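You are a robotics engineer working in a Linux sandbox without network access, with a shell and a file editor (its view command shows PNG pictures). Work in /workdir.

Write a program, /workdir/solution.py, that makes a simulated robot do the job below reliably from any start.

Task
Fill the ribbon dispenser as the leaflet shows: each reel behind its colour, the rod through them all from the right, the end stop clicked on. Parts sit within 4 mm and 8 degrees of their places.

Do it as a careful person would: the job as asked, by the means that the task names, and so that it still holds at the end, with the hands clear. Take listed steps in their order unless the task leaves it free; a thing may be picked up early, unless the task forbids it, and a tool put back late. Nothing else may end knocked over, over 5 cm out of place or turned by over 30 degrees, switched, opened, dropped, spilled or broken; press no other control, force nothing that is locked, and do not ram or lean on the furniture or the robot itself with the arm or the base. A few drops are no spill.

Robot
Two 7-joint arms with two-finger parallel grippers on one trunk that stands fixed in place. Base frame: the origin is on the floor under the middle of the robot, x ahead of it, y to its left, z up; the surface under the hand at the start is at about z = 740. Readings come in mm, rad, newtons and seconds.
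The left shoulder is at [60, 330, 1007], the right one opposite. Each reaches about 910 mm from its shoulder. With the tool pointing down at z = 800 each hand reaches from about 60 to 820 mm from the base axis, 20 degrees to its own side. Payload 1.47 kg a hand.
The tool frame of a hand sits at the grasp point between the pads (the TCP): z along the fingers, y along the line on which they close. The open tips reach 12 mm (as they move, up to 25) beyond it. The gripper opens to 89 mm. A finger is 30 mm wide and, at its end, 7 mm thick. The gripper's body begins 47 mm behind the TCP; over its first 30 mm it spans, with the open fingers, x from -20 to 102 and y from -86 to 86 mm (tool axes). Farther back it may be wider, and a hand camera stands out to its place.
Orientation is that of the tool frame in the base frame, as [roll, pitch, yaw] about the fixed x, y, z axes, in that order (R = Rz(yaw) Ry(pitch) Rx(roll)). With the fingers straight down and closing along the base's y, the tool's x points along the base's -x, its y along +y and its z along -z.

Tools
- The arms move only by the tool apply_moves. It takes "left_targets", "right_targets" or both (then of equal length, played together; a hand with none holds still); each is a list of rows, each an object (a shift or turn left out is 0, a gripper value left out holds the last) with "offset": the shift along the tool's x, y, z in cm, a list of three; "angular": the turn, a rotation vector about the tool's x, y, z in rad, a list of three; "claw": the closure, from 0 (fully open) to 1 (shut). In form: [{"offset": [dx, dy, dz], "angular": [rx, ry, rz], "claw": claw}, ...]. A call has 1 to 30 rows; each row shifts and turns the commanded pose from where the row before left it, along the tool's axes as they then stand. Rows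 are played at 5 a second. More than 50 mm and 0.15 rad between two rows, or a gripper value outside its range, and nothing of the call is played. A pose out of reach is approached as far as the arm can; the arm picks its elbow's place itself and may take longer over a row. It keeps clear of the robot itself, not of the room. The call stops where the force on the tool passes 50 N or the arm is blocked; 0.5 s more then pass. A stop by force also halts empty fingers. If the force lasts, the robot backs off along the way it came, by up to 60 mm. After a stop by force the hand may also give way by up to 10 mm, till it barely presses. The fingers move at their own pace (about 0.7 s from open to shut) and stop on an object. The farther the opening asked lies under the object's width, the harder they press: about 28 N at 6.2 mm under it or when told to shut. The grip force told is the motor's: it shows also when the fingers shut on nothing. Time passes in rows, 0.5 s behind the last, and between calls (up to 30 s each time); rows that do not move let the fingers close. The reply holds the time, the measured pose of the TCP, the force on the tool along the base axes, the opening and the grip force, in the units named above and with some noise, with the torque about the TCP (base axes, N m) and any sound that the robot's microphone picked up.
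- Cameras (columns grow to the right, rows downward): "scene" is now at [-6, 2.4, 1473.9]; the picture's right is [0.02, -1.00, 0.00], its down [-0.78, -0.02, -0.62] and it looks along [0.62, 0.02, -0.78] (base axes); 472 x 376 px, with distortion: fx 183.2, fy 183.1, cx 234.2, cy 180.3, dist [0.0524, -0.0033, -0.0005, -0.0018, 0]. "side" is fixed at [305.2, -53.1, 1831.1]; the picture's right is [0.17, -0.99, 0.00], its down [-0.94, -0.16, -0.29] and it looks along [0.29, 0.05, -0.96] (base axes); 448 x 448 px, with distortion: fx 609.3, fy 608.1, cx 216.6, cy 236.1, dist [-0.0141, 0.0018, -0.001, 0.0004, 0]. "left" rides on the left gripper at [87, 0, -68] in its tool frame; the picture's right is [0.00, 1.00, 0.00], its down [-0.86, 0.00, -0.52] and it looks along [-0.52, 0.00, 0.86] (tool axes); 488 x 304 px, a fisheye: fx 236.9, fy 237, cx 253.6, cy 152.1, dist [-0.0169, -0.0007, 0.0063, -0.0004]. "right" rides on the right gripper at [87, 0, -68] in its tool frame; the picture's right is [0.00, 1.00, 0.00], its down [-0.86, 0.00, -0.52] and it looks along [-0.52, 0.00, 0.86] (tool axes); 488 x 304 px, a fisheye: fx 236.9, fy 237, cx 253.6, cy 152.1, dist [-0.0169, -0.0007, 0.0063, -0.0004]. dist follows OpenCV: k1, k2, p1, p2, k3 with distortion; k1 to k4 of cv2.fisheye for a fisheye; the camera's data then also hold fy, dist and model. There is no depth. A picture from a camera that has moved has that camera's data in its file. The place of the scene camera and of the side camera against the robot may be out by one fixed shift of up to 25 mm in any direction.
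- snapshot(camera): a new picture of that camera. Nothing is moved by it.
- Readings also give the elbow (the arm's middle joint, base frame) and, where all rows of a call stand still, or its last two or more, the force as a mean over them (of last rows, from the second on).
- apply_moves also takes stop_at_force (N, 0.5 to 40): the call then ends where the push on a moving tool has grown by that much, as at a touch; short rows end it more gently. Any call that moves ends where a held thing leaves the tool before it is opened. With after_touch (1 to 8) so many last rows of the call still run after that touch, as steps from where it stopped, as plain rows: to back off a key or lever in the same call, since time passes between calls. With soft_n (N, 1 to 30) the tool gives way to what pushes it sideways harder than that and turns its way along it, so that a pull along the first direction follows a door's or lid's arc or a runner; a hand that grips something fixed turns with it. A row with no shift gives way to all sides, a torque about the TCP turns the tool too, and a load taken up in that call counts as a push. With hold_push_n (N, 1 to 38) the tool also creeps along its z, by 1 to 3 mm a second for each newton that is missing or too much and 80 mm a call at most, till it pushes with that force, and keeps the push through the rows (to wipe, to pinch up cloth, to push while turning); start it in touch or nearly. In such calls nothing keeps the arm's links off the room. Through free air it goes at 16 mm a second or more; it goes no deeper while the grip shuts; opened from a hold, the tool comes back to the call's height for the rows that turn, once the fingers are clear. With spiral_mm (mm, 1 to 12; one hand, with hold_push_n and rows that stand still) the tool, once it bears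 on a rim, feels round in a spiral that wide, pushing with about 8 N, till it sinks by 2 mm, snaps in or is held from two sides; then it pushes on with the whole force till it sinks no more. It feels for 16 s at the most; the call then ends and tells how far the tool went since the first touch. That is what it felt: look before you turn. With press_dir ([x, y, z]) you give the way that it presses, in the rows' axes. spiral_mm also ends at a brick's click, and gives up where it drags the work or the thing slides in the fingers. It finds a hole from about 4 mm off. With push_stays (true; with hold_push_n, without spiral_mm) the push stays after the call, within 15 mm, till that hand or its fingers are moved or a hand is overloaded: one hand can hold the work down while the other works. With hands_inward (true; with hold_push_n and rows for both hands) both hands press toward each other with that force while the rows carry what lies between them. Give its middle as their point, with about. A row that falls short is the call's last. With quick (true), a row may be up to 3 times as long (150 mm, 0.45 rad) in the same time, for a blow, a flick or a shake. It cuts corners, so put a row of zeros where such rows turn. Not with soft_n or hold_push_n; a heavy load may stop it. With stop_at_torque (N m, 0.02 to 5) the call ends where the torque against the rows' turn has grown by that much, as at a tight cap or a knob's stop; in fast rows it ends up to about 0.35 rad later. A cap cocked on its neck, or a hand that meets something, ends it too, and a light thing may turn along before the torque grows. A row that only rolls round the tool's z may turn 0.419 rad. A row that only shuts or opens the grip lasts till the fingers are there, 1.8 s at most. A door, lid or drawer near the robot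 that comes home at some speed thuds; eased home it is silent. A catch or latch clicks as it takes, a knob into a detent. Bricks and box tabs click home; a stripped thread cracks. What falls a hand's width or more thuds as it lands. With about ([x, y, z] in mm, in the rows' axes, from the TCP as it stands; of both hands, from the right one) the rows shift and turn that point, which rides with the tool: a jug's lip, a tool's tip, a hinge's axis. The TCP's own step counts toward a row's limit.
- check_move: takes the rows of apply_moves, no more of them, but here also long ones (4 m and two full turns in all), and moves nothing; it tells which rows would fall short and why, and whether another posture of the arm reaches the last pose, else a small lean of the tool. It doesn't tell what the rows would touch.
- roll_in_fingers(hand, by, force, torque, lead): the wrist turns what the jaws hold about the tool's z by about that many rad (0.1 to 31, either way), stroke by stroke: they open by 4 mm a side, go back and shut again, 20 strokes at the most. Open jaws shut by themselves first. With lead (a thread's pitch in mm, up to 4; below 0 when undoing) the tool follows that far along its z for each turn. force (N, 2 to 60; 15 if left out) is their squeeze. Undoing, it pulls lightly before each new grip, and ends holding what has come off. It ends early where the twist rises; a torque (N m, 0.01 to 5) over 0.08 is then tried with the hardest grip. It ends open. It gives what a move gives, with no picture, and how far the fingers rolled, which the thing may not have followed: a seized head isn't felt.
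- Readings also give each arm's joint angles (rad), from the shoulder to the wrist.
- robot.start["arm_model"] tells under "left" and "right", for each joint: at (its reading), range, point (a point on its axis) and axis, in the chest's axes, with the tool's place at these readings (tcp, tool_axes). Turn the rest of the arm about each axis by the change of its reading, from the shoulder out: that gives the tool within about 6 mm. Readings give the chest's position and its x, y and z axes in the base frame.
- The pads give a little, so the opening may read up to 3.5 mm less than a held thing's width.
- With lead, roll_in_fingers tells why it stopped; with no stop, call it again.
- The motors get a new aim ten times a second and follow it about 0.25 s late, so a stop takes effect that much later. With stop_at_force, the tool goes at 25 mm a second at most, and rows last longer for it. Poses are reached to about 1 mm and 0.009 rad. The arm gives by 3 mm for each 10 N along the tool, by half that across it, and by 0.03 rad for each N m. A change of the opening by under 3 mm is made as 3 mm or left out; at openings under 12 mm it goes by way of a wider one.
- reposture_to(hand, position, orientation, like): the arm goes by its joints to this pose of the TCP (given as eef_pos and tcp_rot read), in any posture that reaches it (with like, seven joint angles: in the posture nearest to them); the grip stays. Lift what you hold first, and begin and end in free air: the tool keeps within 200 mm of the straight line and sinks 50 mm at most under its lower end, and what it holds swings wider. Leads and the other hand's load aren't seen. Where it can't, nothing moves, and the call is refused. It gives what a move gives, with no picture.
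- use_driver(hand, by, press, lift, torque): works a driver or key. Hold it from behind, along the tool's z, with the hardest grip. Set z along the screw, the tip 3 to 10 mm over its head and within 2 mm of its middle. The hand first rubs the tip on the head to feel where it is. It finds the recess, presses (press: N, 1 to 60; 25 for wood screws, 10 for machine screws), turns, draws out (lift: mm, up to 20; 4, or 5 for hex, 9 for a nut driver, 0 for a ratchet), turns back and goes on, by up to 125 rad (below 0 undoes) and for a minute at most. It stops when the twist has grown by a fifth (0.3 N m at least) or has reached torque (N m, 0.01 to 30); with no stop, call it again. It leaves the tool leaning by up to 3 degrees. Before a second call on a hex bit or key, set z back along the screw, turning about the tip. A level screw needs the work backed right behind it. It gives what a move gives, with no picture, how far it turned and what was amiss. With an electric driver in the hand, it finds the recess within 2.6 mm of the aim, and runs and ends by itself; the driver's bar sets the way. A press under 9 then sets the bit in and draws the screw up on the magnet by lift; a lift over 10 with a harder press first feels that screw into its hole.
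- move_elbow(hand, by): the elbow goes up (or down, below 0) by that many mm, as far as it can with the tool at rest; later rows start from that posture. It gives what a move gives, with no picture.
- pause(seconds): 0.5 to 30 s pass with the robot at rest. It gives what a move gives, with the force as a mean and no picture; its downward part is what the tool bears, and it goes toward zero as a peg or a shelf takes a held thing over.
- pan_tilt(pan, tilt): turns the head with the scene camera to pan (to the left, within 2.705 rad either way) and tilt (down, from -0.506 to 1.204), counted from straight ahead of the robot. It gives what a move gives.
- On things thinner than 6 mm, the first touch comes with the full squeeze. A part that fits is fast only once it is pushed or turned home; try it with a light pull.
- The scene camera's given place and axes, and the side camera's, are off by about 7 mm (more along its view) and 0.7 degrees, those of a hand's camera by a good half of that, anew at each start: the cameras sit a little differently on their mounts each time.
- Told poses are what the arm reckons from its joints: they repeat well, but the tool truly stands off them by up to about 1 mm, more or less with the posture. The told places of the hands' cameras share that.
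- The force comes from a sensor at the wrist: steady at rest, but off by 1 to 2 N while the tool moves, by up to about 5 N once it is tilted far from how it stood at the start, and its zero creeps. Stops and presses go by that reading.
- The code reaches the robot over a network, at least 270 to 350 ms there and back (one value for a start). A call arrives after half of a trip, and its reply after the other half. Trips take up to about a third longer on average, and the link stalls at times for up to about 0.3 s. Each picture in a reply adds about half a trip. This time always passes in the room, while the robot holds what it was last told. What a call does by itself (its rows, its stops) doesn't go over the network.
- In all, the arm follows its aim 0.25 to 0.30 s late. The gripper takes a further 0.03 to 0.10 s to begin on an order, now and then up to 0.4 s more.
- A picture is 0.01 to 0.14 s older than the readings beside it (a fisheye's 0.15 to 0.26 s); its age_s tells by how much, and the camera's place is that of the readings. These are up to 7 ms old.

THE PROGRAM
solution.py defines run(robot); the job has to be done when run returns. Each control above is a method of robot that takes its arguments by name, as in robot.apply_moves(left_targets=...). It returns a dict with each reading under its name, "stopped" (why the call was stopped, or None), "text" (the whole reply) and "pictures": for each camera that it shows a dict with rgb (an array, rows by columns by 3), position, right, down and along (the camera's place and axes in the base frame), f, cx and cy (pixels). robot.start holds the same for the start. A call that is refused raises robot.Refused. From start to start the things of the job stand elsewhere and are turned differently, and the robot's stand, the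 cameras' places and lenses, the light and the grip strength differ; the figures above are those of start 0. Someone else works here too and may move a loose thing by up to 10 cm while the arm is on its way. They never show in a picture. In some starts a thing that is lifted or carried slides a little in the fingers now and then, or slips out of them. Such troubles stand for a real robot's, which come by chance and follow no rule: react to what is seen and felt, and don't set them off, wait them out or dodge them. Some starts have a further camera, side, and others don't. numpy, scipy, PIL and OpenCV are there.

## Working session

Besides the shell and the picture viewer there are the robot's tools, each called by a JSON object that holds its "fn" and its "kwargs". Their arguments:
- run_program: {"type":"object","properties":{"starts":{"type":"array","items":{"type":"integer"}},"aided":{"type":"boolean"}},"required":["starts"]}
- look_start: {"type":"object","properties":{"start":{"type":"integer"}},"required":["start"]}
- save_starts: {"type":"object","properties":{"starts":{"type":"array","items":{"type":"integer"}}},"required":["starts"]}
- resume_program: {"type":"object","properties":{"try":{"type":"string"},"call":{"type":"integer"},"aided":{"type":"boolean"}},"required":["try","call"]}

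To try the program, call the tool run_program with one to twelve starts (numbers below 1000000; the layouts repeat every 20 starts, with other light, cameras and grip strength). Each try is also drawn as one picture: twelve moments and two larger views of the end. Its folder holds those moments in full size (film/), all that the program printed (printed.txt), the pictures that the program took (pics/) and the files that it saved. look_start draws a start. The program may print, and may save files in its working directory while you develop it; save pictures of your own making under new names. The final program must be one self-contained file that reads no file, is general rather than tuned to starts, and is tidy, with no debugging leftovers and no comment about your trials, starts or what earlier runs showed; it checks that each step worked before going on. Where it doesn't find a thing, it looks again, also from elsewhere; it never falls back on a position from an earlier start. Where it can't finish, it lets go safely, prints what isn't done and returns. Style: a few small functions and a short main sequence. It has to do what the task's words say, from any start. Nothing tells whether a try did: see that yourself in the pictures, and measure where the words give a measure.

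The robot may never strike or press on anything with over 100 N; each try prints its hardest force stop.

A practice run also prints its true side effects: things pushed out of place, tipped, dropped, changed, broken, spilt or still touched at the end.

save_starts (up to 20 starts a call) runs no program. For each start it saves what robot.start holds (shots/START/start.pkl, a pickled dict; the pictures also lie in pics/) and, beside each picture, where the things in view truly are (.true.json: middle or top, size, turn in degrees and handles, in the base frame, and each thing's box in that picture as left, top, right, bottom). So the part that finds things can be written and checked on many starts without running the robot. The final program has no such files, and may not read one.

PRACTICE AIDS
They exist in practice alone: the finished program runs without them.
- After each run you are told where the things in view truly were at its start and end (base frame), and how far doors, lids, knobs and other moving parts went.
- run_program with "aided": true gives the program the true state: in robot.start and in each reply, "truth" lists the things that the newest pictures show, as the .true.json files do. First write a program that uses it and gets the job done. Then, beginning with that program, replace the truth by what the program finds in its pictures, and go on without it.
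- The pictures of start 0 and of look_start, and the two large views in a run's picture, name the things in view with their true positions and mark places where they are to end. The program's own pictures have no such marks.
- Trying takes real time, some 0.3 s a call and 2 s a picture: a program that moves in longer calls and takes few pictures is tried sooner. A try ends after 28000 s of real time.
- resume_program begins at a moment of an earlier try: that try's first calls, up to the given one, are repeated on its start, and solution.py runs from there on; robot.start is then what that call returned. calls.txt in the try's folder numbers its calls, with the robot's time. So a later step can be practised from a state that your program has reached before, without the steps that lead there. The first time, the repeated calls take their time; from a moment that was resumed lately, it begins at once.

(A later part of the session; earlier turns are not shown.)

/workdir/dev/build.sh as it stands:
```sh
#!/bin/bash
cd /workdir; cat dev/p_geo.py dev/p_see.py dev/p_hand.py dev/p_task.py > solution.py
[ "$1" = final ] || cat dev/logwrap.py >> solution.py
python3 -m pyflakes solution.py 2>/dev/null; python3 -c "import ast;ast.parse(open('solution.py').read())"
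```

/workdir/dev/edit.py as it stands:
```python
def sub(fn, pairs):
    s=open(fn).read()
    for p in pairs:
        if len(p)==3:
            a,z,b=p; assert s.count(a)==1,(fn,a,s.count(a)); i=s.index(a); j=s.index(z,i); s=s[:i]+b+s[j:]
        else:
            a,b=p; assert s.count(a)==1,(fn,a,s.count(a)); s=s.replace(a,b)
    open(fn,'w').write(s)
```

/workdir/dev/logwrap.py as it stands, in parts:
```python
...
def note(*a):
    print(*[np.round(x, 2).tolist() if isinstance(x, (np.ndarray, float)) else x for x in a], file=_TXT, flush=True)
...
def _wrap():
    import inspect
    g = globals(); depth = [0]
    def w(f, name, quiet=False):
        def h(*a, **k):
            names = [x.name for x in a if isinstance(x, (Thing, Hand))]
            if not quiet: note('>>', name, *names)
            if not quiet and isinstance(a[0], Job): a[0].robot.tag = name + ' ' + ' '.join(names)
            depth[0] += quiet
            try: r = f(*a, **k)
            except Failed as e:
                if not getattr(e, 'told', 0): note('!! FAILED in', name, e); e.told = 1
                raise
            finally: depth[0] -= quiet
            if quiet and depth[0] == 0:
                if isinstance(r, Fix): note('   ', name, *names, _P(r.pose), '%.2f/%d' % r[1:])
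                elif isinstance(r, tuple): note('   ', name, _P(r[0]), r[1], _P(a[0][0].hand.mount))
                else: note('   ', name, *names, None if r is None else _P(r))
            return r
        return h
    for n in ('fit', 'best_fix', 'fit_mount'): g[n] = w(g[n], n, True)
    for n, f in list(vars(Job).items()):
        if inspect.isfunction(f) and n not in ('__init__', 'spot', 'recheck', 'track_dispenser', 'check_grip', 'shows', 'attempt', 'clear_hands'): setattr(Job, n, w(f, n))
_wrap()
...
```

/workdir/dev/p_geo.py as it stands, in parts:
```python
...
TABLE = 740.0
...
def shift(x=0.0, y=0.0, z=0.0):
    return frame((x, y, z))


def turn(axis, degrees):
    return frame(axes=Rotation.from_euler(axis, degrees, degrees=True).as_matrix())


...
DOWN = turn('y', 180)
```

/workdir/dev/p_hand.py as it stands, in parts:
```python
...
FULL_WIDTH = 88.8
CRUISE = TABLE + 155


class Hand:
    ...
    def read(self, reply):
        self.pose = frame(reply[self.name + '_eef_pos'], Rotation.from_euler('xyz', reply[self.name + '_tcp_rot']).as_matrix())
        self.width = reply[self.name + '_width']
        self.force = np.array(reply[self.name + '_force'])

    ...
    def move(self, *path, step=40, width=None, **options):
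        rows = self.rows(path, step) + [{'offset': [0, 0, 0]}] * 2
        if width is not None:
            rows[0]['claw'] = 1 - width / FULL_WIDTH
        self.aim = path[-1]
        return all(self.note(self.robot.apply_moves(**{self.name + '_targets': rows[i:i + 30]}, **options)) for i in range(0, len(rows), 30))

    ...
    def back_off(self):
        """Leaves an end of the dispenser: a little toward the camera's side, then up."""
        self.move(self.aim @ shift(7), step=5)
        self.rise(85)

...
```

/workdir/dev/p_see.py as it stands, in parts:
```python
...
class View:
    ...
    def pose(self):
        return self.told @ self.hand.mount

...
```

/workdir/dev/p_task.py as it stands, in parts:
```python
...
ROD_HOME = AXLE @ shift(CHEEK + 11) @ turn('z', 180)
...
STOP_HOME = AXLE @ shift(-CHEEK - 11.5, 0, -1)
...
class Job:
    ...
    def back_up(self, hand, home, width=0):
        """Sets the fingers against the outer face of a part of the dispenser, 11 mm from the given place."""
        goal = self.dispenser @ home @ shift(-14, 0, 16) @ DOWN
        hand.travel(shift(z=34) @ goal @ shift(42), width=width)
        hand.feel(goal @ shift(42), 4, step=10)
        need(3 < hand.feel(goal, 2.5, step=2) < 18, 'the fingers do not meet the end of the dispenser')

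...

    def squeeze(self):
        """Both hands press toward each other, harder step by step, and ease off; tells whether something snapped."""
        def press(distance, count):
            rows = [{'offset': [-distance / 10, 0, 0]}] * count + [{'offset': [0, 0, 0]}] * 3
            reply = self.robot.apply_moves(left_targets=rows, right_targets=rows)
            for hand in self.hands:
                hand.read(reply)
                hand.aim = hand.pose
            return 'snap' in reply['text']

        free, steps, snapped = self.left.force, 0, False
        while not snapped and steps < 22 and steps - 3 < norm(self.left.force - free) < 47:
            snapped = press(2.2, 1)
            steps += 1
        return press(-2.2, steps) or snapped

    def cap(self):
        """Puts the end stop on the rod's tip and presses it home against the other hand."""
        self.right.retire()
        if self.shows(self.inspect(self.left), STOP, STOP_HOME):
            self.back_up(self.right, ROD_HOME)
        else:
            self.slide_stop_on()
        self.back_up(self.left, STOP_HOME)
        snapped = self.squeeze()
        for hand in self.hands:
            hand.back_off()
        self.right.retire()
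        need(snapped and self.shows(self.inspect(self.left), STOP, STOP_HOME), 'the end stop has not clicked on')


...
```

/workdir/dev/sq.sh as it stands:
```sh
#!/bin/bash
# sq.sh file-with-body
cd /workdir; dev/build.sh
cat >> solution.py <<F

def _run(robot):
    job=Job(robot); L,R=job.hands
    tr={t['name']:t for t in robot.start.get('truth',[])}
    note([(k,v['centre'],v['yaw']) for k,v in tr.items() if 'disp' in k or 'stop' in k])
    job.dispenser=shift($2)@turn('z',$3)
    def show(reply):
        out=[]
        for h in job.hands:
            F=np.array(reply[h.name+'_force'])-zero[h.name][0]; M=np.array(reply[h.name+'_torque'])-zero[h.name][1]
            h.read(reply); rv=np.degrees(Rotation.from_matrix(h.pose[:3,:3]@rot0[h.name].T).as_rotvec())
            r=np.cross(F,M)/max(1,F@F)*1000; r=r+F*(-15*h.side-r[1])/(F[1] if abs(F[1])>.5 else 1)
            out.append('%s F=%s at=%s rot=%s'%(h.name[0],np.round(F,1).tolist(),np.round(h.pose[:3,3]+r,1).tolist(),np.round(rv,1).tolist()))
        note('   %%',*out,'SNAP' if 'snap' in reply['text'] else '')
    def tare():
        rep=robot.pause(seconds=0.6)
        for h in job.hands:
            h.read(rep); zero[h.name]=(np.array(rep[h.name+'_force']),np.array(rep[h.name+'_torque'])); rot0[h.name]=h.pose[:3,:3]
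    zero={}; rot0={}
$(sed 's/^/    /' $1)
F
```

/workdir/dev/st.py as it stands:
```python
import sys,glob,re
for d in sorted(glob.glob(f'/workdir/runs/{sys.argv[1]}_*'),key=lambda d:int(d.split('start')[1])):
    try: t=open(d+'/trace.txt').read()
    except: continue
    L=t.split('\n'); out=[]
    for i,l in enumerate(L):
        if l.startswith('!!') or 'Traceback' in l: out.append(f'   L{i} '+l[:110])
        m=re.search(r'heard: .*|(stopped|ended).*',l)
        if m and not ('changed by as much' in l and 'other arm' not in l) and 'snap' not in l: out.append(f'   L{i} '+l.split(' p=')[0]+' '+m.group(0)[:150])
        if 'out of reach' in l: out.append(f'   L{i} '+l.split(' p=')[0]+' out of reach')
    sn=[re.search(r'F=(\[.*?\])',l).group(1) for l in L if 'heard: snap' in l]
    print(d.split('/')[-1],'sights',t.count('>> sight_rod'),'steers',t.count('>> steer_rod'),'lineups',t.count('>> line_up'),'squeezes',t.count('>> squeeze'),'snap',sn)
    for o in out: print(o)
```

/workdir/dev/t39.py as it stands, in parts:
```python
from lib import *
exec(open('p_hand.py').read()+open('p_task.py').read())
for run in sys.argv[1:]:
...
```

```bash
cd /workdir/dev; python3 - <<'EOF'
from edit import sub
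sub('p_task.py',[
('''        """Sets the fingers against the outer face of a part of the dispenser, 11 mm from the given place."""
        goal = self.dispenser @ home @ shift(-14, 0, 16) @ DOWN
''','''        """Sets the fingertips against an outer face of the dispenser, on the axle and 11 mm from the given place."""
        goal = self.dispenser @ home @ shift(-14) @ turn('y', -4) @ shift(z=22) @ DOWN
'''),
("    def squeeze(self):","    def cap(self):",'''    def press(self, steps):
        """Shifts both hands by these steps, each along its own axes; tells whether something snapped."""
        rows = [[{'offset': (step[i] / 10).tolist()} for step in steps] + [STILL] * 3 for i in (0, 1)]
        reply = self.robot.apply_moves(left_targets=rows[0], right_targets=rows[1])
        for hand in self.hands:
            hand.read(reply)
            hand.aim = hand.pose
        return 'snap' in reply['text']

    def squeeze(self):
        """Presses the hands together till something snaps, and eases off. They yield to side loads, which would jam the stop."""
        zeros = [hand.force for hand in self.hands]
        steps, snapped = [], False
        while not snapped and len(steps) < 22 and len(steps) - 4 < norm(self.left.force - zeros[0]) < 46:
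            loads = np.array([(hand.force - zero) @ hand.pose[:3, :3] for hand, zero in zip(self.hands, zeros)])
            steps.append(loads * [0, 0.7, 0.7] - [2.2, 0, 0])
            snapped = self.press(steps[-1:])
        return self.press(-np.array(steps[::-1])) or snapped

'''),
])
sub('p_hand.py',[
("CRUISE = TABLE + 155\n","CRUISE = TABLE + 155\nSTILL = {'offset': [0, 0, 0]}\n"),
("self.rows(path, step) + [{'offset': [0, 0, 0]}] * 2","self.rows(path, step) + [STILL] * 2"),
])
sub('logwrap.py',[("'attempt', 'clear_hands')","'attempt', 'clear_hands', 'press')")])
EOF
cd ..
cat > dev/x4.py <<'EOF'
job.back_up(R, ROD_HOME) if R.back_off() is None else 0
R.move(R.aim @ shift(2))
job.back_up(L, STOP_HOME)
note(job.squeeze())
for h in job.hands: h.back_off()
EOF
dev/sq.sh dev/x4.py "555.3,-7.2,740" -89.9
```

```text
(no output)
```

{"fn": "resume_program", "kwargs": {"try": "017_start80", "call": 255, "aided": true}}

```text
start 80: the program ran to its end; ended at 543 s after 24 calls; force stops 0; side effects: none; picture: runs/021_start80/film.png
truly, at the start (base frame, mm): ribbon dispenser middle [623.0, 28.0, 780.0], turned -15.0 degrees; pink satin reel middle [655.0, 303.0, 775.0], turned 58.0 degrees; yellow satin reel middle [626.0, 256.0, 775.0], turned 58.0 degrees; red satin reel middle [597.0, 209.0, 775.0], turned 58.0 degrees; purple satin reel middle [651.0, -145.0, 775.0], turned 86.0 degrees; green satin reel middle [647.0, -200.0, 775.0], turned 86.0 degrees; blue satin reel middle [643.0, -255.0, 775.0], turned 86.0 degrees; dispenser rod middle [418.0, -178.0, 768.0], turned -14.0 degrees; end stop middle [464.0, 134.0, 759.0], turned -178.0 degrees; rod rest middle [419.0, -172.0, 755.0], turned -104.0 degrees; cap rest middle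 [465.0, 134.0, 746.0], turned -87.0 degrees; reel holder middle [647.0, -200.0, 746.0], turned -94.0 degrees; reel holder middle [626.0, 256.0, 746.0], turned -122.0 degrees
truly, at the end (base frame, mm): ribbon dispenser middle [556.0, -7.0, 780.0], turned -90.0 degrees; pink satin reel middle [563.0, 33.0, 798.0], turned 0.0 degrees; yellow satin reel middle [563.0, 7.0, 798.0], turned 0.0 degrees; red satin reel middle [563.0, 59.0, 798.0], turned -180.0 degrees; purple satin reel middle [563.0, -72.0, 798.0], turned 0.0 degrees; green satin reel middle [563.0, -19.0, 798.0], turned 0.0 degrees; blue satin reel middle [563.0, -45.0, 798.0], turned 0.0 degrees; dispenser rod middle [564.0, -13.0, 799.0], turned 0.0 degrees; end stop middle [563.0, 92.0, 799.0], turned -180.0 degrees; cap rest middle [465.0, 134.0, 746.0], turned -87.0 degrees; reel holder middle [648.0, -200.0, 746.0], turned -94.0 degrees; reel holder middle [625.0, 257.0, 746.0], turned -122.0 degrees; rod rest middle [419.0, -172.0, 755.0], turned -104.0 degrees; leaflet middle [881.0, 70.0, 873.0], turned -98.0 degrees; tissue paper pack middle [595.0, -560.0, 752.0], turned -93.0 degrees
```

```bash
cd /workdir; grep -v "satin" runs/021_start80/trace.txt | sed -e 's/ w=[0-9.]* g=[0-9.]*//g; s/(.* hand): the force.*//' | cut -c1-170
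```

```text
[('ribbon dispenser', [556.0, -7.0, 780.0], -90.0), ('dispenser rod', [563.0, -13.0, 799.0], 1.0), ('end stop', [562.0, 94.0, 799.0], -179.0)]
   ~ ribbon dispenser [556.0, -7.0, 780.0] -90.0
   ~ dispenser rod [563.0, -13.0, 799.0] 1.0
   ~ end stop [562.0, 94.0, 799.0] -179.0
#1 t=492.2 apply r[4] p=[564.4, -142.1, 818.4] F=[0.0, -0.4, 0.1]  
#2 t=494.3 apply r[6] p=[563.6, -142.0, 903.8] F=[-0.3, -0.5, 0.0]  
>> back_up right
#3 t=496.2 apply r[5] p=[563.1, -164.1, 853.1] F=[0.1, -0.3, 0.0]  
#4 t=498.8 apply r[6] p=[563.0, -163.9, 818.8] F=[-0.1, -0.4, 0.2] {'stop_at_force': 4} 
#5 t=503.2 apply r[24] p=[563.9, -134.6, 821.2] F=[-0.1, -1.0, 0.3] {'stop_at_force': 2.5} stopped in row 18 
#6 t=504.8 apply r[3] p=[562.7, -136.7, 821.3] F=[0.0, -0.4, 0.2]  
>> back_up left
#7 t=507.1 apply l[7] p=[563.1, 150.0, 852.5] F=[-0.3, -0.2, 0.1]  
#8 t=509.8 apply l[6] p=[562.8, 149.9, 818.0] F=[0.1, -0.2, 0.4] {'stop_at_force': 4} 
#9 t=514.4 apply l[24] p=[563.4, 119.9, 819.8] F=[0.2, 0.8, 0.3] {'stop_at_force': 2.5} stopped in row 18 
>> squeeze
#10 t=516.1 apply l[4] p=[563.6, 119.9, 819.8] F=[-0.3, 3.0, 0.6] r[4] p=[563.3, -137.2, 820.9] F=[-0.6, -3.2, 0.8]  
#11 t=517.8 apply l[4] p=[563.1, 119.7, 820.0] F=[0.0, 5.6, 0.3] r[4] p=[563.4, -137.1, 821.0] F=[-0.4, -5.5, 0.1]  
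#12 t=519.5 apply l[4] p=[563.6, 119.6, 820.1] F=[0.1, 8.0, 0.1] r[4] p=[563.1, -137.0, 821.0] F=[0.3, -7.6, 0.1]  
#13 t=521.2 apply l[4] p=[563.6, 119.6, 820.0] F=[-0.9, 11.6, 1.0] r[4] p=[563.4, -136.9, 821.0] F=[-1.3, -10.3, 0.9]  
#14 t=522.9 apply l[4] p=[563.3, 119.5, 820.2] F=[0.7, 13.8, -0.2] r[4] p=[563.2, -136.8, 821.1] F=[0.0, -12.3, -0.5]  
#15 t=524.7 apply l[4] p=[563.8, 119.4, 820.2] F=[-0.8, 16.6, 0.3] r[4] p=[563.2, -136.6, 821.3] F=[-0.6, -16.1, 0.0]  
#16 t=526.4 apply l[4] p=[564.0, 119.3, 820.5] F=[-0.2, 18.5, -0.2] r[4] p=[563.3, -136.5, 821.3] F=[-0.8, -18.3, -0.7]  
#17 t=528.1 apply l[4] p=[564.0, 119.2, 820.6] F=[-0.9, 21.0, 0.2] r[4] p=[563.3, -136.4, 821.4] F=[-1.7, -20.9, 0.2]  
#18 t=529.8 apply l[4] p=[563.6, 119.5, 821.2] F=[0.0, 23.1, -0.1] r[4] p=[563.2, -136.2, 821.3] F=[-0.2, -23.1, 0.0]  
#19 t=531.5 apply l[4] p=[563.5, 119.3, 820.9] F=[-2.5, 25.7, 0.8] r[4] p=[562.9, -135.4, 821.6] F=[-0.3, -24.4, -0.8]  heard: snap
#20 t=535.1 apply l[13] p=[563.3, 120.1, 820.1] F=[0.1, 0.7, 0.4] r[13] p=[563.3, -137.1, 821.0] F=[-0.1, -0.4, 0.1]  
True
#21 t=536.8 apply l[4] p=[563.2, 126.7, 820.0] F=[0.3, -0.1, 0.1]  
#22 t=538.8 apply l[6] p=[563.3, 126.8, 904.6] F=[0.3, 0.3, 0.2]  
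#23 t=540.6 apply r[4] p=[563.5, -143.6, 821.0] F=[0.3, -0.4, 0.1]  
#24 t=542.7 apply r[6] p=[563.1, -144.6, 905.8] F=[0.3, -0.4, 0.3]  
```

```bash
cd /workdir; dev/build.sh
```

```text
(no output)
```

{"fn": "run_program", "kwargs": {"starts": [84,85,86,87,88,89,90,91,92,93,94,95], "aided": true}}

```text
start 84: the program ran to its end; ended at 528 s after 268 calls; force stops 0; side effects: none; picture: runs/022_start84/film.png
truly, at the start (base frame, mm): ribbon dispenser middle [579.0, 29.0, 780.0], turned 92.0 degrees; pink satin reel middle [719.0, 332.0, 775.0], turned 93.0 degrees; yellow satin reel middle [723.0, 277.0, 775.0], turned 93.0 degrees; red satin reel middle [726.0, 222.0, 775.0], turned 93.0 degrees; purple satin reel middle [661.0, -261.0, 775.0], turned 69.0 degrees; green satin reel middle [641.0, -312.0, 775.0], turned 69.0 degrees; blue satin reel middle [622.0, -363.0, 775.0], turned 69.0 degrees; dispenser rod middle [449.0, -142.0, 768.0], turned -18.0 degrees; end stop middle [518.0, 218.0, 759.0], turned -179.0 degrees; notions box middle [380.0, 672.0, 800.0], turned 0.0 degrees; rod rest middle [450.0, -137.0, 755.0], turned -108.0 degrees; paper bag pack middle [645.0, 610.0, 755.0], turned -88.0 degrees; reel holder middle [641.0, -312.0, 746.0], turned -111.0 degrees
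truly, at the end (base frame, mm): ribbon dispenser middle [592.0, 21.0, 780.0], turned -90.0 degrees; pink satin reel middle [600.0, 60.0, 798.0], turned 180.0 degrees; yellow satin reel middle [599.0, 34.0, 798.0], turned 180.0 degrees; red satin reel middle [599.0, 88.0, 798.0], turned 180.0 degrees; purple satin reel middle [599.0, -43.0, 798.0], turned 180.0 degrees; green satin reel middle [599.0, 9.0, 798.0], turned 0.0 degrees; blue satin reel middle [599.0, -17.0, 798.0], turned 180.0 degrees; dispenser rod middle [599.0, 16.0, 799.0], turned 0.0 degrees; end stop middle [600.0, 121.0, 799.0], turned 180.0 degrees; cap rest middle [517.0, 218.0, 746.0], turned -89.0 degrees; reel holder middle [641.0, -312.0, 746.0], turned -111.0 degrees; rod rest middle [450.0, -137.0, 755.0], turned -107.0 degrees; reel holder middle [722.0, 277.0, 746.0], turned -87.0 degrees; paper bag pack middle [645.0, 610.0, 755.0], turned -88.0 degrees; tissue paper pack middle [645.0, -610.0, 752.0], turned -93.0 degrees; notions box middle [380.0, 672.0, 800.0], turned 0.0 degrees
The dispenser is filled.

start 85: the program ran to its end; ended at 534 s after 285 calls; force stops 0; side effects: none; picture: runs/022_start85/film.png
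truly, at the start (base frame, mm): ribbon dispenser middle [605.0, 75.0, 780.0], turned -38.0 degrees; pink satin reel middle [641.0, 348.0, 775.0], turned 82.0 degrees; yellow satin reel middle [633.0, 294.0, 775.0], turned 82.0 degrees; red satin reel middle [626.0, 240.0, 775.0], turned 82.0 degrees; purple satin reel middle [607.0, -80.0, 775.0], turned 82.0 degrees; green satin reel middle [600.0, -135.0, 775.0], turned 82.0 degrees; blue satin reel middle [593.0, -189.0, 775.0], turned 83.0 degrees; dispenser rod middle [392.0, -156.0, 768.0], turned 26.0 degrees; end stop middle [427.0, 265.0, 759.0], turned 149.0 degrees; rod rest middle [389.0, -151.0, 755.0], turned -64.0 degrees; cap rest middle [427.0, 264.0, 746.0], turned -120.0 degrees; reel holder middle [600.0, -135.0, 746.0], turned -98.0 degrees; reel holder middle [633.0, 294.0, 746.0], turned -98.0 degrees
truly, at the end (base frame, mm): ribbon dispenser middle [497.0, 44.0, 780.0], turned -90.0 degrees; pink satin reel middle [504.0, 83.0, 798.0], turned -180.0 degrees; yellow satin reel middle [504.0, 57.0, 798.0], turned 0.0 degrees; red satin reel middle [504.0, 109.0, 798.0], turned 1.0 degrees; purple satin reel middle [505.0, -19.0, 798.0], turned 1.0 degrees; green satin reel middle [504.0, 32.0, 798.0], turned 1.0 degrees; blue satin reel middle [504.0, 5.0, 798.0], turned -180.0 degrees; dispenser rod middle [504.0, 39.0, 799.0], turned 1.0 degrees; end stop middle [503.0, 144.0, 799.0], turned -179.0 degrees; cap rest middle [427.0, 264.0, 746.0], turned -120.0 degrees; reel holder middle [634.0, 294.0, 746.0], turned -98.0 degrees; rod rest middle [389.0, -151.0, 755.0], turned -64.0 degrees; reel holder middle [600.0, -135.0, 746.0], turned -97.0 degrees; tissue paper pack middle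 [595.0, -560.0, 752.0], turned -93.0 degrees; notions box middle [330.0, -622.0, 800.0], turned 180.0 degrees; paper bag pack middle [595.0, 660.0, 755.0], turned -88.0 degrees
The dispenser is filled.

start 86: the program ran to its end; ended at 510 s after 269 calls; force stops 0; side effects: none; picture: runs/022_start86/film.png
truly, at the start (base frame, mm): ribbon dispenser middle [484.0, -43.0, 780.0], turned 66.0 degrees; pink satin reel middle [566.0, 235.0, 775.0], turned 87.0 degrees; yellow satin reel middle [563.0, 181.0, 775.0], turned 87.0 degrees; red satin reel middle [561.0, 126.0, 775.0], turned 87.0 degrees; purple satin reel middle [531.0, -316.0, 775.0], turned 90.0 degrees; green satin reel middle [531.0, -371.0, 775.0], turned 90.0 degrees; blue satin reel middle [530.0, -426.0, 775.0], turned 90.0 degrees; dispenser rod middle [425.0, -339.0, 768.0], turned 6.0 degrees; end stop middle [461.0, 156.0, 759.0], turned -146.0 degrees; rod rest middle [423.0, -333.0, 755.0], turned -84.0 degrees; cap rest middle [462.0, 156.0, 746.0], turned -55.0 degrees; reel holder middle [531.0, -371.0, 746.0], turned -90.0 degrees; reel holder middle [563.0, 181.0, 746.0], turned -93.0 degrees
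truly, at the end (base frame, mm): ribbon dispenser middle [484.0, -33.0, 780.0], turned -89.0 degrees; pink satin reel middle [491.0, 6.0, 798.0], turned -179.0 degrees; yellow satin reel middle [492.0, -19.0, 798.0], turned 1.0 degrees; red satin reel middle [491.0, 31.0, 798.0], turned 1.0 degrees; purple satin reel middle [493.0, -98.0, 798.0], turned -179.0 degrees; green satin reel middle [492.0, -45.0, 798.0], turned -179.0 degrees; blue satin reel middle [492.0, -70.0, 798.0], turned 1.0 degrees; dispenser rod middle [492.0, -38.0, 799.0], turned 1.0 degrees; end stop middle [490.0, 67.0, 799.0], turned -179.0 degrees; reel holder middle [529.0, -371.0, 746.0], turned -90.0 degrees; rod rest middle [423.0, -333.0, 755.0], turned -84.0 degrees; reel holder middle [563.0, 181.0, 746.0], turned -93.0 degrees; cap rest middle [460.0, 155.0, 746.0], turned -55.0 degrees; paper bag pack middle [595.0, 560.0, 755.0], turned -88.0 degrees; notions box middle [330.0, 622.0, 800.0], turned 0.0 degrees; tissue paper pack middle [595.0, -660.0, 752.0], turned -93.0 degrees
The dispenser is filled.

start 87: the program ran to its end; ended at 594 s after 296 calls; force stops 0; side effects: none; picture: runs/022_start87/film.png
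truly, at the start (base frame, mm): ribbon dispenser middle [633.0, -4.0, 780.0], turned -103.0 degrees; pink satin reel middle [696.0, 341.0, 775.0], turned 108.0 degrees; yellow satin reel middle [713.0, 289.0, 775.0], turned 109.0 degrees; red satin reel middle [731.0, 237.0, 775.0], turned 109.0 degrees; purple satin reel middle [708.0, -182.0, 775.0], turned 102.0 degrees; green satin reel middle [719.0, -236.0, 775.0], turned 102.0 degrees; blue satin reel middle [731.0, -290.0, 775.0], turned 102.0 degrees; dispenser rod middle [589.0, -310.0, 768.0], turned 7.0 degrees; end stop middle [513.0, 138.0, 759.0], turned 161.0 degrees; notions box middle [430.0, 672.0, 800.0], turned 0.0 degrees; rod rest middle [587.0, -304.0, 755.0], turned -83.0 degrees
truly, at the end (base frame, mm): ribbon dispenser middle [521.0, -6.0, 780.0], turned -90.0 degrees; pink satin reel middle [529.0, 32.0, 798.0], turned 180.0 degrees; yellow satin reel middle [528.0, 6.0, 798.0], turned 180.0 degrees; red satin reel middle [529.0, 59.0, 798.0], turned 180.0 degrees; purple satin reel middle [528.0, -71.0, 798.0], turned 180.0 degrees; green satin reel middle [528.0, -18.0, 798.0], turned 180.0 degrees; blue satin reel middle [528.0, -44.0, 798.0], turned 180.0 degrees; dispenser rod middle [528.0, -12.0, 799.0], turned 0.0 degrees; end stop middle [529.0, 93.0, 799.0], turned 180.0 degrees; rod rest middle [587.0, -304.0, 755.0], turned -83.0 degrees; cap rest middle [513.0, 139.0, 746.0], turned -108.0 degrees; reel holder middle [711.0, 288.0, 746.0], turned -71.0 degrees; reel holder middle [718.0, -236.0, 746.0], turned -77.0 degrees; notions box middle [430.0, 672.0, 800.0], turned 0.0 degrees; notions box middle [430.0, -672.0, 800.0], turned 180.0 degrees; paper bag pack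 middle [695.0, 610.0, 755.0], turned -88.0 degrees
Trouble: the dispenser did not arrive.
The dispenser is filled.

start 88: the program ran to its end; ended at 488 s after 256 calls; force stops 0; side effects: none; picture: runs/022_start88/film.png
truly, at the start (base frame, mm): ribbon dispenser middle [522.0, 72.0, 780.0], turned -112.0 degrees; pink satin reel middle [549.0, 335.0, 775.0], turned 102.0 degrees; yellow satin reel middle [561.0, 281.0, 775.0], turned 102.0 degrees; red satin reel middle [572.0, 228.0, 775.0], turned 102.0 degrees; purple satin reel middle [674.0, -203.0, 775.0], turned 54.0 degrees; green satin reel middle [642.0, -247.0, 775.0], turned 54.0 degrees; blue satin reel middle [610.0, -292.0, 775.0], turned 54.0 degrees; dispenser rod middle [473.0, -162.0, 768.0], turned 20.0 degrees; end stop middle [357.0, 133.0, 759.0], turned -178.0 degrees; rod rest middle [470.0, -157.0, 755.0], turned -70.0 degrees; cap rest middle [357.0, 133.0, 746.0], turned -87.0 degrees; reel holder middle [561.0, 281.0, 746.0], turned -78.0 degrees; leaflet middle [738.0, 185.0, 873.0], turned -88.0 degrees; reel holder middle [642.0, -247.0, 746.0], turned -126.0 degrees
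truly, at the end (base frame, mm): ribbon dispenser middle [522.0, 72.0, 780.0], turned -112.0 degrees; pink satin reel middle [544.0, 105.0, 798.0], turned 158.0 degrees; yellow satin reel middle [534.0, 81.0, 798.0], turned 158.0 degrees; red satin reel middle [554.0, 131.0, 798.0], turned -22.0 degrees; purple satin reel middle [506.0, 10.0, 798.0], turned 158.0 degrees; green satin reel middle [525.0, 57.0, 798.0], turned 158.0 degrees; blue satin reel middle [515.0, 33.0, 798.0], turned 158.0 degrees; dispenser rod middle [527.0, 64.0, 799.0], turned -22.0 degrees; end stop middle [567.0, 161.0, 799.0], turned 158.0 degrees; reel holder middle [560.0, 281.0, 746.0], turned -77.0 degrees; reel holder middle [640.0, -246.0, 746.0], turned -126.0 degrees; rod rest middle [470.0, -157.0, 755.0], turned -70.0 degrees; leaflet middle [738.0, 185.0, 873.0], turned -88.0 degrees; tissue paper pack middle [595.0, -560.0, 752.0], turned -93.0 degrees; cap rest middle [356.0, 133.0, 746.0], turned -87.0 degrees; notions box middle [330.0, -622.0, 800.0], turned 180.0 degrees
The dispenser is filled.

start 89: the program ran to its end; ended at 514 s after 276 calls; force stops 0; side effects: none; picture: runs/022_start89/film.png
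truly, at the start (base frame, mm): ribbon dispenser middle [525.0, 52.0, 780.0], turned -179.0 degrees; pink satin reel middle [607.0, 302.0, 775.0], turned 116.0 degrees; yellow satin reel middle [631.0, 252.0, 775.0], turned 116.0 degrees; red satin reel middle [655.0, 203.0, 775.0], turned 116.0 degrees; purple satin reel middle [698.0, -236.0, 775.0], turned 123.0 degrees; green satin reel middle [728.0, -282.0, 775.0], turned 123.0 degrees; blue satin reel middle [758.0, -328.0, 775.0], turned 123.0 degrees; dispenser rod middle [522.0, -225.0, 768.0], turned 27.0 degrees; end stop middle [407.0, 183.0, 759.0], turned 161.0 degrees; cap rest middle [407.0, 183.0, 746.0], turned -108.0 degrees; rod rest middle [519.0, -220.0, 755.0], turned -63.0 degrees; reel holder middle [631.0, 252.0, 746.0], turned -64.0 degrees
truly, at the end (base frame, mm): ribbon dispenser middle [508.0, 28.0, 780.0], turned -90.0 degrees; pink satin reel middle [516.0, 68.0, 798.0], turned 0.0 degrees; yellow satin reel middle [516.0, 41.0, 798.0], turned -180.0 degrees; red satin reel middle [516.0, 94.0, 798.0], turned 0.0 degrees; purple satin reel middle [516.0, -35.0, 798.0], turned -180.0 degrees; green satin reel middle [516.0, 17.0, 798.0], turned -180.0 degrees; blue satin reel middle [516.0, -9.0, 798.0], turned -180.0 degrees; dispenser rod middle [517.0, 23.0, 799.0], turned 0.0 degrees; end stop middle [517.0, 128.0, 799.0], turned 180.0 degrees; rod rest middle [519.0, -220.0, 755.0], turned -63.0 degrees; reel holder middle [630.0, 251.0, 746.0], turned -64.0 degrees; cap rest middle [405.0, 184.0, 746.0], turned -108.0 degrees; reel holder middle [729.0, -281.0, 746.0], turned -58.0 degrees; paper bag pack middle [645.0, 610.0, 755.0], turned -88.0 degrees; tissue paper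 pack middle [645.0, -610.0, 752.0], turned -93.0 degrees; notions box middle [380.0, 672.0, 800.0], turned 0.0 degrees
The dispenser is filled.

start 90: the program ran to its end; ended at 531 s after 276 calls; force stops 0; side effects: none; picture: runs/022_start90/film.png
truly, at the start (base frame, mm): ribbon dispenser middle [660.0, -18.0, 780.0], turned -144.0 degrees; pink satin reel middle [689.0, 296.0, 775.0], turned 112.0 degrees; yellow satin reel middle [710.0, 245.0, 775.0], turned 112.0 degrees; red satin reel middle [731.0, 194.0, 775.0], turned 113.0 degrees; purple satin reel middle [581.0, -194.0, 775.0], turned 91.0 degrees; green satin reel middle [582.0, -249.0, 775.0], turned 91.0 degrees; blue satin reel middle [582.0, -304.0, 775.0], turned 91.0 degrees; dispenser rod middle [466.0, -264.0, 768.0], turned -11.0 degrees; end stop middle [465.0, 177.0, 759.0], turned -163.0 degrees; notions box middle [380.0, 672.0, 800.0], turned 0.0 degrees; rod rest middle [467.0, -258.0, 755.0], turned -101.0 degrees; reel holder middle [582.0, -249.0, 746.0], turned -89.0 degrees; paper bag pack middle [645.0, 610.0, 755.0], turned -88.0 degrees
truly, at the end (base frame, mm): ribbon dispenser middle [520.0, 2.0, 780.0], turned -90.0 degrees; pink satin reel middle [528.0, 42.0, 798.0], turned 180.0 degrees; yellow satin reel middle [527.0, 14.0, 798.0], turned 180.0 degrees; red satin reel middle [528.0, 66.0, 798.0], turned 180.0 degrees; purple satin reel middle [527.0, -63.0, 798.0], turned 0.0 degrees; green satin reel middle [527.0, -11.0, 798.0], turned 0.0 degrees; blue satin reel middle [527.0, -36.0, 798.0], turned 0.0 degrees; dispenser rod middle [527.0, -4.0, 799.0], turned 0.0 degrees; end stop middle [528.0, 102.0, 799.0], turned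 180.0 degrees; rod rest middle [467.0, -259.0, 755.0], turned -101.0 degrees; reel holder middle [585.0, -249.0, 746.0], turned -89.0 degrees; cap rest middle [465.0, 177.0, 746.0], turned -72.0 degrees; reel holder middle [712.0, 245.0, 746.0], turned -68.0 degrees; paper bag pack middle [645.0, 610.0, 755.0], turned -88.0 degrees; tissue paper pack middle [645.0, -610.0, 752.0], turned -93.0 degrees; notions box middle [380.0, 672.0, 800.0], turned 0.0 degrees
The dispenser is filled.

start 91: the program ran to its end; ended at 525 s after 271 calls; force stops 0; side effects: none; picture: runs/022_start91/film.png
truly, at the start (base frame, mm): ribbon dispenser middle [542.0, 79.0, 780.0], turned -1.0 degrees; pink satin reel middle [671.0, 363.0, 775.0], turned 61.0 degrees; yellow satin reel middle [645.0, 315.0, 775.0], turned 61.0 degrees; red satin reel middle [618.0, 267.0, 775.0], turned 61.0 degrees; purple satin reel middle [534.0, -30.0, 775.0], turned 75.0 degrees; green satin reel middle [520.0, -83.0, 775.0], turned 75.0 degrees; blue satin reel middle [506.0, -137.0, 775.0], turned 75.0 degrees; dispenser rod middle [389.0, -134.0, 768.0], turned -8.0 degrees; end stop middle [382.0, 229.0, 759.0], turned 160.0 degrees; rod rest middle [389.0, -128.0, 755.0], turned -98.0 degrees; reel holder middle [520.0, -83.0, 746.0], turned -105.0 degrees; cap rest middle [382.0, 229.0, 746.0], turned -109.0 degrees; reel holder middle [645.0, 315.0, 746.0], turned -119.0 degrees
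truly, at the end (base frame, mm): ribbon dispenser middle [519.0, 118.0, 780.0], turned -100.0 degrees; pink satin reel middle [533.0, 154.0, 798.0], turned -10.0 degrees; yellow satin reel middle [529.0, 129.0, 798.0], turned -10.0 degrees; red satin reel middle [538.0, 182.0, 798.0], turned -8.0 degrees; purple satin reel middle [516.0, 54.0, 798.0], turned -10.0 degrees; green satin reel middle [525.0, 105.0, 798.0], turned 170.0 degrees; blue satin reel middle [520.0, 79.0, 798.0], turned 170.0 degrees; dispenser rod middle [526.0, 111.0, 799.0], turned -10.0 degrees; end stop middle [544.0, 215.0, 799.0], turned 170.0 degrees; reel holder middle [647.0, 314.0, 746.0], turned -119.0 degrees; cap rest middle [382.0, 229.0, 746.0], turned -109.0 degrees; tissue paper pack middle [595.0, -510.0, 752.0], turned -93.0 degrees; rod rest middle [389.0, -128.0, 755.0], turned -98.0 degrees; notions box middle [330.0, -572.0, 800.0], turned 180.0 degrees; reel holder middle [519.0, -84.0, 746.0], turned -105.0 degrees; leaflet middle [867.0, 171.0, 873.0], turned -100.0 degrees
The dispenser is filled.

start 92: the program ran to its end; ended at 518 s after 272 calls; force stops 0; side effects: none; picture: runs/022_start92/film.png
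truly, at the start (base frame, mm): ribbon dispenser middle [569.0, 55.0, 780.0], turned 9.0 degrees; pink satin reel middle [685.0, 390.0, 775.0], turned 79.0 degrees; yellow satin reel middle [674.0, 336.0, 775.0], turned 79.0 degrees; red satin reel middle [664.0, 282.0, 775.0], turned 79.0 degrees; purple satin reel middle [723.0, -100.0, 775.0], turned 61.0 degrees; green satin reel middle [697.0, -148.0, 775.0], turned 61.0 degrees; blue satin reel middle [671.0, -197.0, 775.0], turned 62.0 degrees; dispenser rod middle [467.0, -225.0, 768.0], turned -29.0 degrees; end stop middle [566.0, 287.0, 759.0], turned 153.0 degrees; rod rest middle [469.0, -219.0, 755.0], turned -119.0 degrees; cap rest middle [567.0, 286.0, 746.0], turned -116.0 degrees; reel holder middle [697.0, -148.0, 746.0], turned -119.0 degrees; reel holder middle [674.0, 336.0, 746.0], turned -101.0 degrees
truly, at the end (base frame, mm): ribbon dispenser middle [509.0, 19.0, 780.0], turned -90.0 degrees; pink satin reel middle [517.0, 57.0, 798.0], turned 180.0 degrees; yellow satin reel middle [517.0, 32.0, 798.0], turned 0.0 degrees; red satin reel middle [517.0, 85.0, 798.0], turned 0.0 degrees; purple satin reel middle [516.0, -45.0, 798.0], turned 180.0 degrees; green satin reel middle [516.0, 6.0, 798.0], turned 180.0 degrees; blue satin reel middle [516.0, -21.0, 798.0], turned 179.0 degrees; dispenser rod middle [516.0, 13.0, 799.0], turned -1.0 degrees; end stop middle [517.0, 118.0, 799.0], turned 179.0 degrees; cap rest middle [565.0, 287.0, 746.0], turned -116.0 degrees; rod rest middle [469.0, -219.0, 755.0], turned -119.0 degrees; reel holder middle [674.0, 336.0, 746.0], turned -101.0 degrees; tissue paper pack middle [645.0, -560.0, 752.0], turned -93.0 degrees; notions box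 middle [380.0, -622.0, 800.0], turned 180.0 degrees; reel holder middle [696.0, -148.0, 746.0], turned -119.0 degrees; paper bag pack middle [645.0, 660.0, 755.0], turned -88.0 degrees
The dispenser is filled.

start 93: the program ran to its end; ended at 515 s after 268 calls; force stops 0; side effects: none; picture: runs/022_start93/film.png
truly, at the start (base frame, mm): ribbon dispenser middle [609.0, 43.0, 780.0], turned -33.0 degrees; pink satin reel middle [644.0, 340.0, 775.0], turned 73.0 degrees; yellow satin reel middle [628.0, 287.0, 775.0], turned 73.0 degrees; red satin reel middle [612.0, 235.0, 775.0], turned 74.0 degrees; purple satin reel middle [645.0, -239.0, 775.0], turned 87.0 degrees; green satin reel middle [642.0, -294.0, 775.0], turned 87.0 degrees; blue satin reel middle [640.0, -349.0, 775.0], turned 87.0 degrees; dispenser rod middle [534.0, -223.0, 768.0], turned 3.0 degrees; end stop middle [435.0, 79.0, 759.0], turned -141.0 degrees; cap rest middle [435.0, 79.0, 746.0], turned -51.0 degrees; reel holder middle [628.0, 287.0, 746.0], turned -107.0 degrees; rod rest middle [533.0, -217.0, 755.0], turned -87.0 degrees; reel holder middle [642.0, -294.0, 746.0], turned -93.0 degrees
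truly, at the end (base frame, mm): ribbon dispenser middle [580.0, 27.0, 780.0], turned -90.0 degrees; pink satin reel middle [588.0, 68.0, 798.0], turned 0.0 degrees; yellow satin reel middle [588.0, 42.0, 798.0], turned 0.0 degrees; red satin reel middle [588.0, 94.0, 798.0], turned 0.0 degrees; purple satin reel middle [588.0, -37.0, 798.0], turned 0.0 degrees; green satin reel middle [588.0, 14.0, 798.0], turned 0.0 degrees; blue satin reel middle [588.0, -12.0, 798.0], turned 180.0 degrees; dispenser rod middle [588.0, 22.0, 799.0], turned 0.0 degrees; end stop middle [588.0, 127.0, 799.0], turned -180.0 degrees; rod rest middle [534.0, -217.0, 755.0], turned -87.0 degrees; reel holder middle [630.0, 287.0, 746.0], turned -107.0 degrees; reel holder middle [644.0, -294.0, 746.0], turned -93.0 degrees; cap rest middle [435.0, 79.0, 746.0], turned -51.0 degrees; paper bag pack middle [645.0, 610.0, 755.0], turned -88.0 degrees; tissue paper pack middle [645.0, -610.0, 752.0], turned -93.0 degrees; notions box middle [380.0, -672.0, 800.0], turned 180.0 degrees
The dispenser is filled.

start 94: the program ran to its end; ended at 575 s after 298 calls; force stops 0; side effects: none; picture: runs/022_start94/film.png
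truly, at the start (base frame, mm): ribbon dispenser middle [551.0, 129.0, 780.0], turned 142.0 degrees; pink satin reel middle [627.0, 458.0, 775.0], turned 52.0 degrees; yellow satin reel middle [593.0, 415.0, 775.0], turned 52.0 degrees; red satin reel middle [559.0, 372.0, 775.0], turned 52.0 degrees; purple satin reel middle [556.0, -22.0, 775.0], turned 72.0 degrees; green satin reel middle [539.0, -75.0, 775.0], turned 72.0 degrees; blue satin reel middle [522.0, -127.0, 775.0], turned 72.0 degrees; dispenser rod middle [366.0, -97.0, 768.0], turned 14.0 degrees; end stop middle [422.0, 370.0, 759.0], turned -174.0 degrees; reel holder middle [539.0, -75.0, 746.0], turned -108.0 degrees; rod rest middle [363.0, -92.0, 755.0], turned -76.0 degrees; cap rest middle [422.0, 370.0, 746.0], turned -84.0 degrees; reel holder middle [593.0, 415.0, 746.0], turned -128.0 degrees; leaflet middle [840.0, 82.0, 873.0], turned -80.0 degrees
truly, at the end (base frame, mm): ribbon dispenser middle [448.0, 110.0, 780.0], turned -90.0 degrees; pink satin reel middle [455.0, 149.0, 798.0], turned 180.0 degrees; yellow satin reel middle [455.0, 124.0, 798.0], turned 180.0 degrees; red satin reel middle [455.0, 174.0, 798.0], turned 0.0 degrees; purple satin reel middle [455.0, 46.0, 798.0], turned 180.0 degrees; green satin reel middle [455.0, 98.0, 798.0], turned 180.0 degrees; blue satin reel middle [455.0, 72.0, 798.0], turned 180.0 degrees; dispenser rod middle [455.0, 105.0, 799.0], turned -1.0 degrees; end stop middle [456.0, 210.0, 799.0], turned 179.0 degrees; cap rest middle [421.0, 370.0, 746.0], turned -84.0 degrees; reel holder middle [591.0, 417.0, 746.0], turned -128.0 degrees; tissue paper pack middle [595.0, -460.0, 752.0], turned -93.0 degrees; notions box middle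 [330.0, -522.0, 800.0], turned -180.0 degrees; reel holder middle [537.0, -74.0, 746.0], turned -108.0 degrees; rod rest middle [363.0, -92.0, 755.0], turned -76.0 degrees
The dispenser is filled.

start 95: the program ran to its end; ended at 583 s after 307 calls; force stops 0; side effects: none; picture: runs/022_start95/film.png
truly, at the start (base frame, mm): ribbon dispenser middle [666.0, 118.0, 780.0], turned 41.0 degrees; pink satin reel middle [712.0, 435.0, 775.0], turned 64.0 degrees; yellow satin reel middle [687.0, 385.0, 775.0], turned 64.0 degrees; red satin reel middle [663.0, 336.0, 775.0], turned 64.0 degrees; purple satin reel middle [707.0, -64.0, 775.0], turned 101.0 degrees; green satin reel middle [718.0, -118.0, 775.0], turned 101.0 degrees; blue satin reel middle [728.0, -172.0, 775.0], turned 101.0 degrees; dispenser rod middle [626.0, -176.0, 768.0], turned -2.0 degrees; end stop middle [527.0, 267.0, 759.0], turned -165.0 degrees; notions box middle [430.0, -572.0, 800.0], turned 180.0 degrees; cap rest middle [528.0, 267.0, 746.0], turned -74.0 degrees; tissue paper pack middle [695.0, -510.0, 752.0], turned -93.0 degrees
truly, at the end (base frame, mm): ribbon dispenser middle [509.0, 22.0, 780.0], turned -90.0 degrees; pink satin reel middle [517.0, 61.0, 798.0], turned -180.0 degrees; yellow satin reel middle [517.0, 37.0, 798.0], turned -180.0 degrees; red satin reel middle [517.0, 87.0, 798.0], turned -180.0 degrees; purple satin reel middle [517.0, -42.0, 798.0], turned -180.0 degrees; green satin reel middle [517.0, 11.0, 798.0], turned -180.0 degrees; blue satin reel middle [517.0, -15.0, 798.0], turned -180.0 degrees; dispenser rod middle [517.0, 17.0, 799.0], turned 0.0 degrees; end stop middle [516.0, 122.0, 799.0], turned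 -180.0 degrees; cap rest middle [528.0, 267.0, 746.0], turned -74.0 degrees; notions box middle [430.0, -572.0, 800.0], turned 180.0 degrees; reel holder middle [686.0, 386.0, 746.0], turned -116.0 degrees; rod rest middle [626.0, -170.0, 755.0], turned -92.0 degrees; tissue paper pack middle [695.0, -510.0, 752.0], turned -93.0 degrees; reel holder middle [719.0, -118.0, 746.0], turned -79.0 degrees
The dispenser is filled.
```

```bash
cd /workdir; python3 dev/st.py 022
```

```text
022_start84 sights 1 steers 1 lineups 7 squeezes 1 snap ['[0.0, 17.7, -0.9]']
022_start85 sights 2 steers 2 lineups 7 squeezes 1 snap ['[-1.0, 32.4, -0.4]']
022_start86 sights 1 steers 1 lineups 7 squeezes 1 snap ['[0.1, 20.9, -0.2]']
022_start87 sights 1 steers 1 lineups 7 squeezes 1 snap ['[-0.6, 21.3, -1.0]']
   L49 #27 t=58.1 apply r[17] stopped in row 7 (right hand): the held thing left the tool; the commanded pose is now the measured one
   L55 !! FAILED in carry the dispenser did not arrive
022_start88 sights 1 steers 1 lineups 7 squeezes 1 snap ['[6.7, 17.4, -1.8]']
022_start89 sights 1 steers 1 lineups 7 squeezes 1 snap ['[-1.3, 29.6, -0.6]']
022_start90 sights 1 steers 1 lineups 7 squeezes 1 snap ['[-1.4, 26.9, -0.1]']
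022_start91 sights 1 steers 1 lineups 7 squeezes 1 snap ['[5.8, 27.6, -2.6]']
022_start92 sights 1 steers 1 lineups 7 squeezes 1 snap ['[-1.0, 27.9, -0.4]']
022_start93 sights 1 steers 1 lineups 7 squeezes 1 snap ['[-1.9, 27.1, -1.4]']
022_start94 sights 1 steers 1 lineups 7 squeezes 1 snap ['[-1.4, 27.7, -0.2]']
022_start95 sights 1 steers 1 lineups 7 squeezes 1 snap ['[-0.4, 16.0, -0.1]']
```

```bash
cd /workdir/dev; cp p_task.py old_task_022.py; awk 'length>126{print FILENAME":"FNR": "$0}' p_*.py
```

```text
p_hand.py:22:         self.pose = frame(reply[self.name + '_eef_pos'], Rotation.from_euler('xyz', reply[self.name + '_tcp_rot']).as_matrix())
p_hand.py:51:         return [shift(*start[:3, 3] + t * (goal - start)[:3, 3]) @ turn('z', first + t * (last - first)) @ frame(axes=tilt(t).as_matrix())
p_hand.py:59:         return [{'offset': (s[:3, 3] / 10).tolist(), 'angular': Rotation.from_matrix(s[:3, :3]).as_rotvec().tolist()} for s in steps]
p_hand.py:74:         return all(self.note(self.robot.apply_moves(**{self.name + '_targets': rows[i:i + 30]}, **options)) for i in range(0, len(rows), 30))
p_hand.py:126:             self.read(self.robot.reposture_to(hand=self.name, position=pose[:3, 3].tolist(), like=[0.2, 0, -0.1, 1.9, 0.25, 1.2, 1.57],
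p_see.py:28:     return [edge(np.outer(xs, X) + radius * out, X, out, tint) for out in np.outer(np.cos(angles), Y) + np.outer(np.sin(angles), Z)]
p_see.py:45:     return [edge([(i - 2.5) * PITCH, -36, 18.7] + out * [10, 9.5, 0] + np.outer(steps, np.cross(Z, out)), np.cross(Z, out), out, tint)
p_see.py:103:         tints = [soft((spread - abs(wrap(hue - middle))) / 4) * soft((self.saturation - least) / 0.1) * soft((self.value - 0.08) / 0.04)
p_see.py:157:         return (points[found], (pixels + normals * offset[:, None])[found], normals[found]), (self.at(self.open, pixels) | found).sum()
p_see.py:174:         middle, rim = (np.median(self.at(self.value, self.project(apply(pose, radius * RADIAL - 11 * X)))) for radius in (1.5, 7))
p_see.py:193:         return np.concatenate([view.misfit(edges, moved) + 0.8 * np.tanh(x[6]) for view, (edges, _) in zip(views, seen)] + [x])
p_see.py:282:     scored = [(fix.merit * view.match(thing, fix.pose, 0)[0], fix.pose) for view in views for fix in search(thing, view, barred)]
p_task.py:159:         """Brings the held thing to a place by the dispenser, and looks till neither has shifted; gives its pose in the hand."""
p_task.py:166:             fix = max((fit(thing, [view], guess, (5, 2, 5, 0, 2, 2), (8, 5, 3, 2)) for guess in guesses), key=lambda fix: fix.count)
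p_task.py:196:                 crowded = stop is not None and within(like(stop, self.stop_lie) @ shift(-40), 72, 96, apply(pose, FOOTPRINT)).any()
p_task.py:250:             hand.move(strip @ shift(along) @ turn('z', yaw * hand.side) @ turn('x', roll * hand.side) @ DOWN @ shift(z=-distance))
p_task.py:394:         """Presses the hands together till something snaps, and eases off. They yield to side loads, which would jam the stop."""
```

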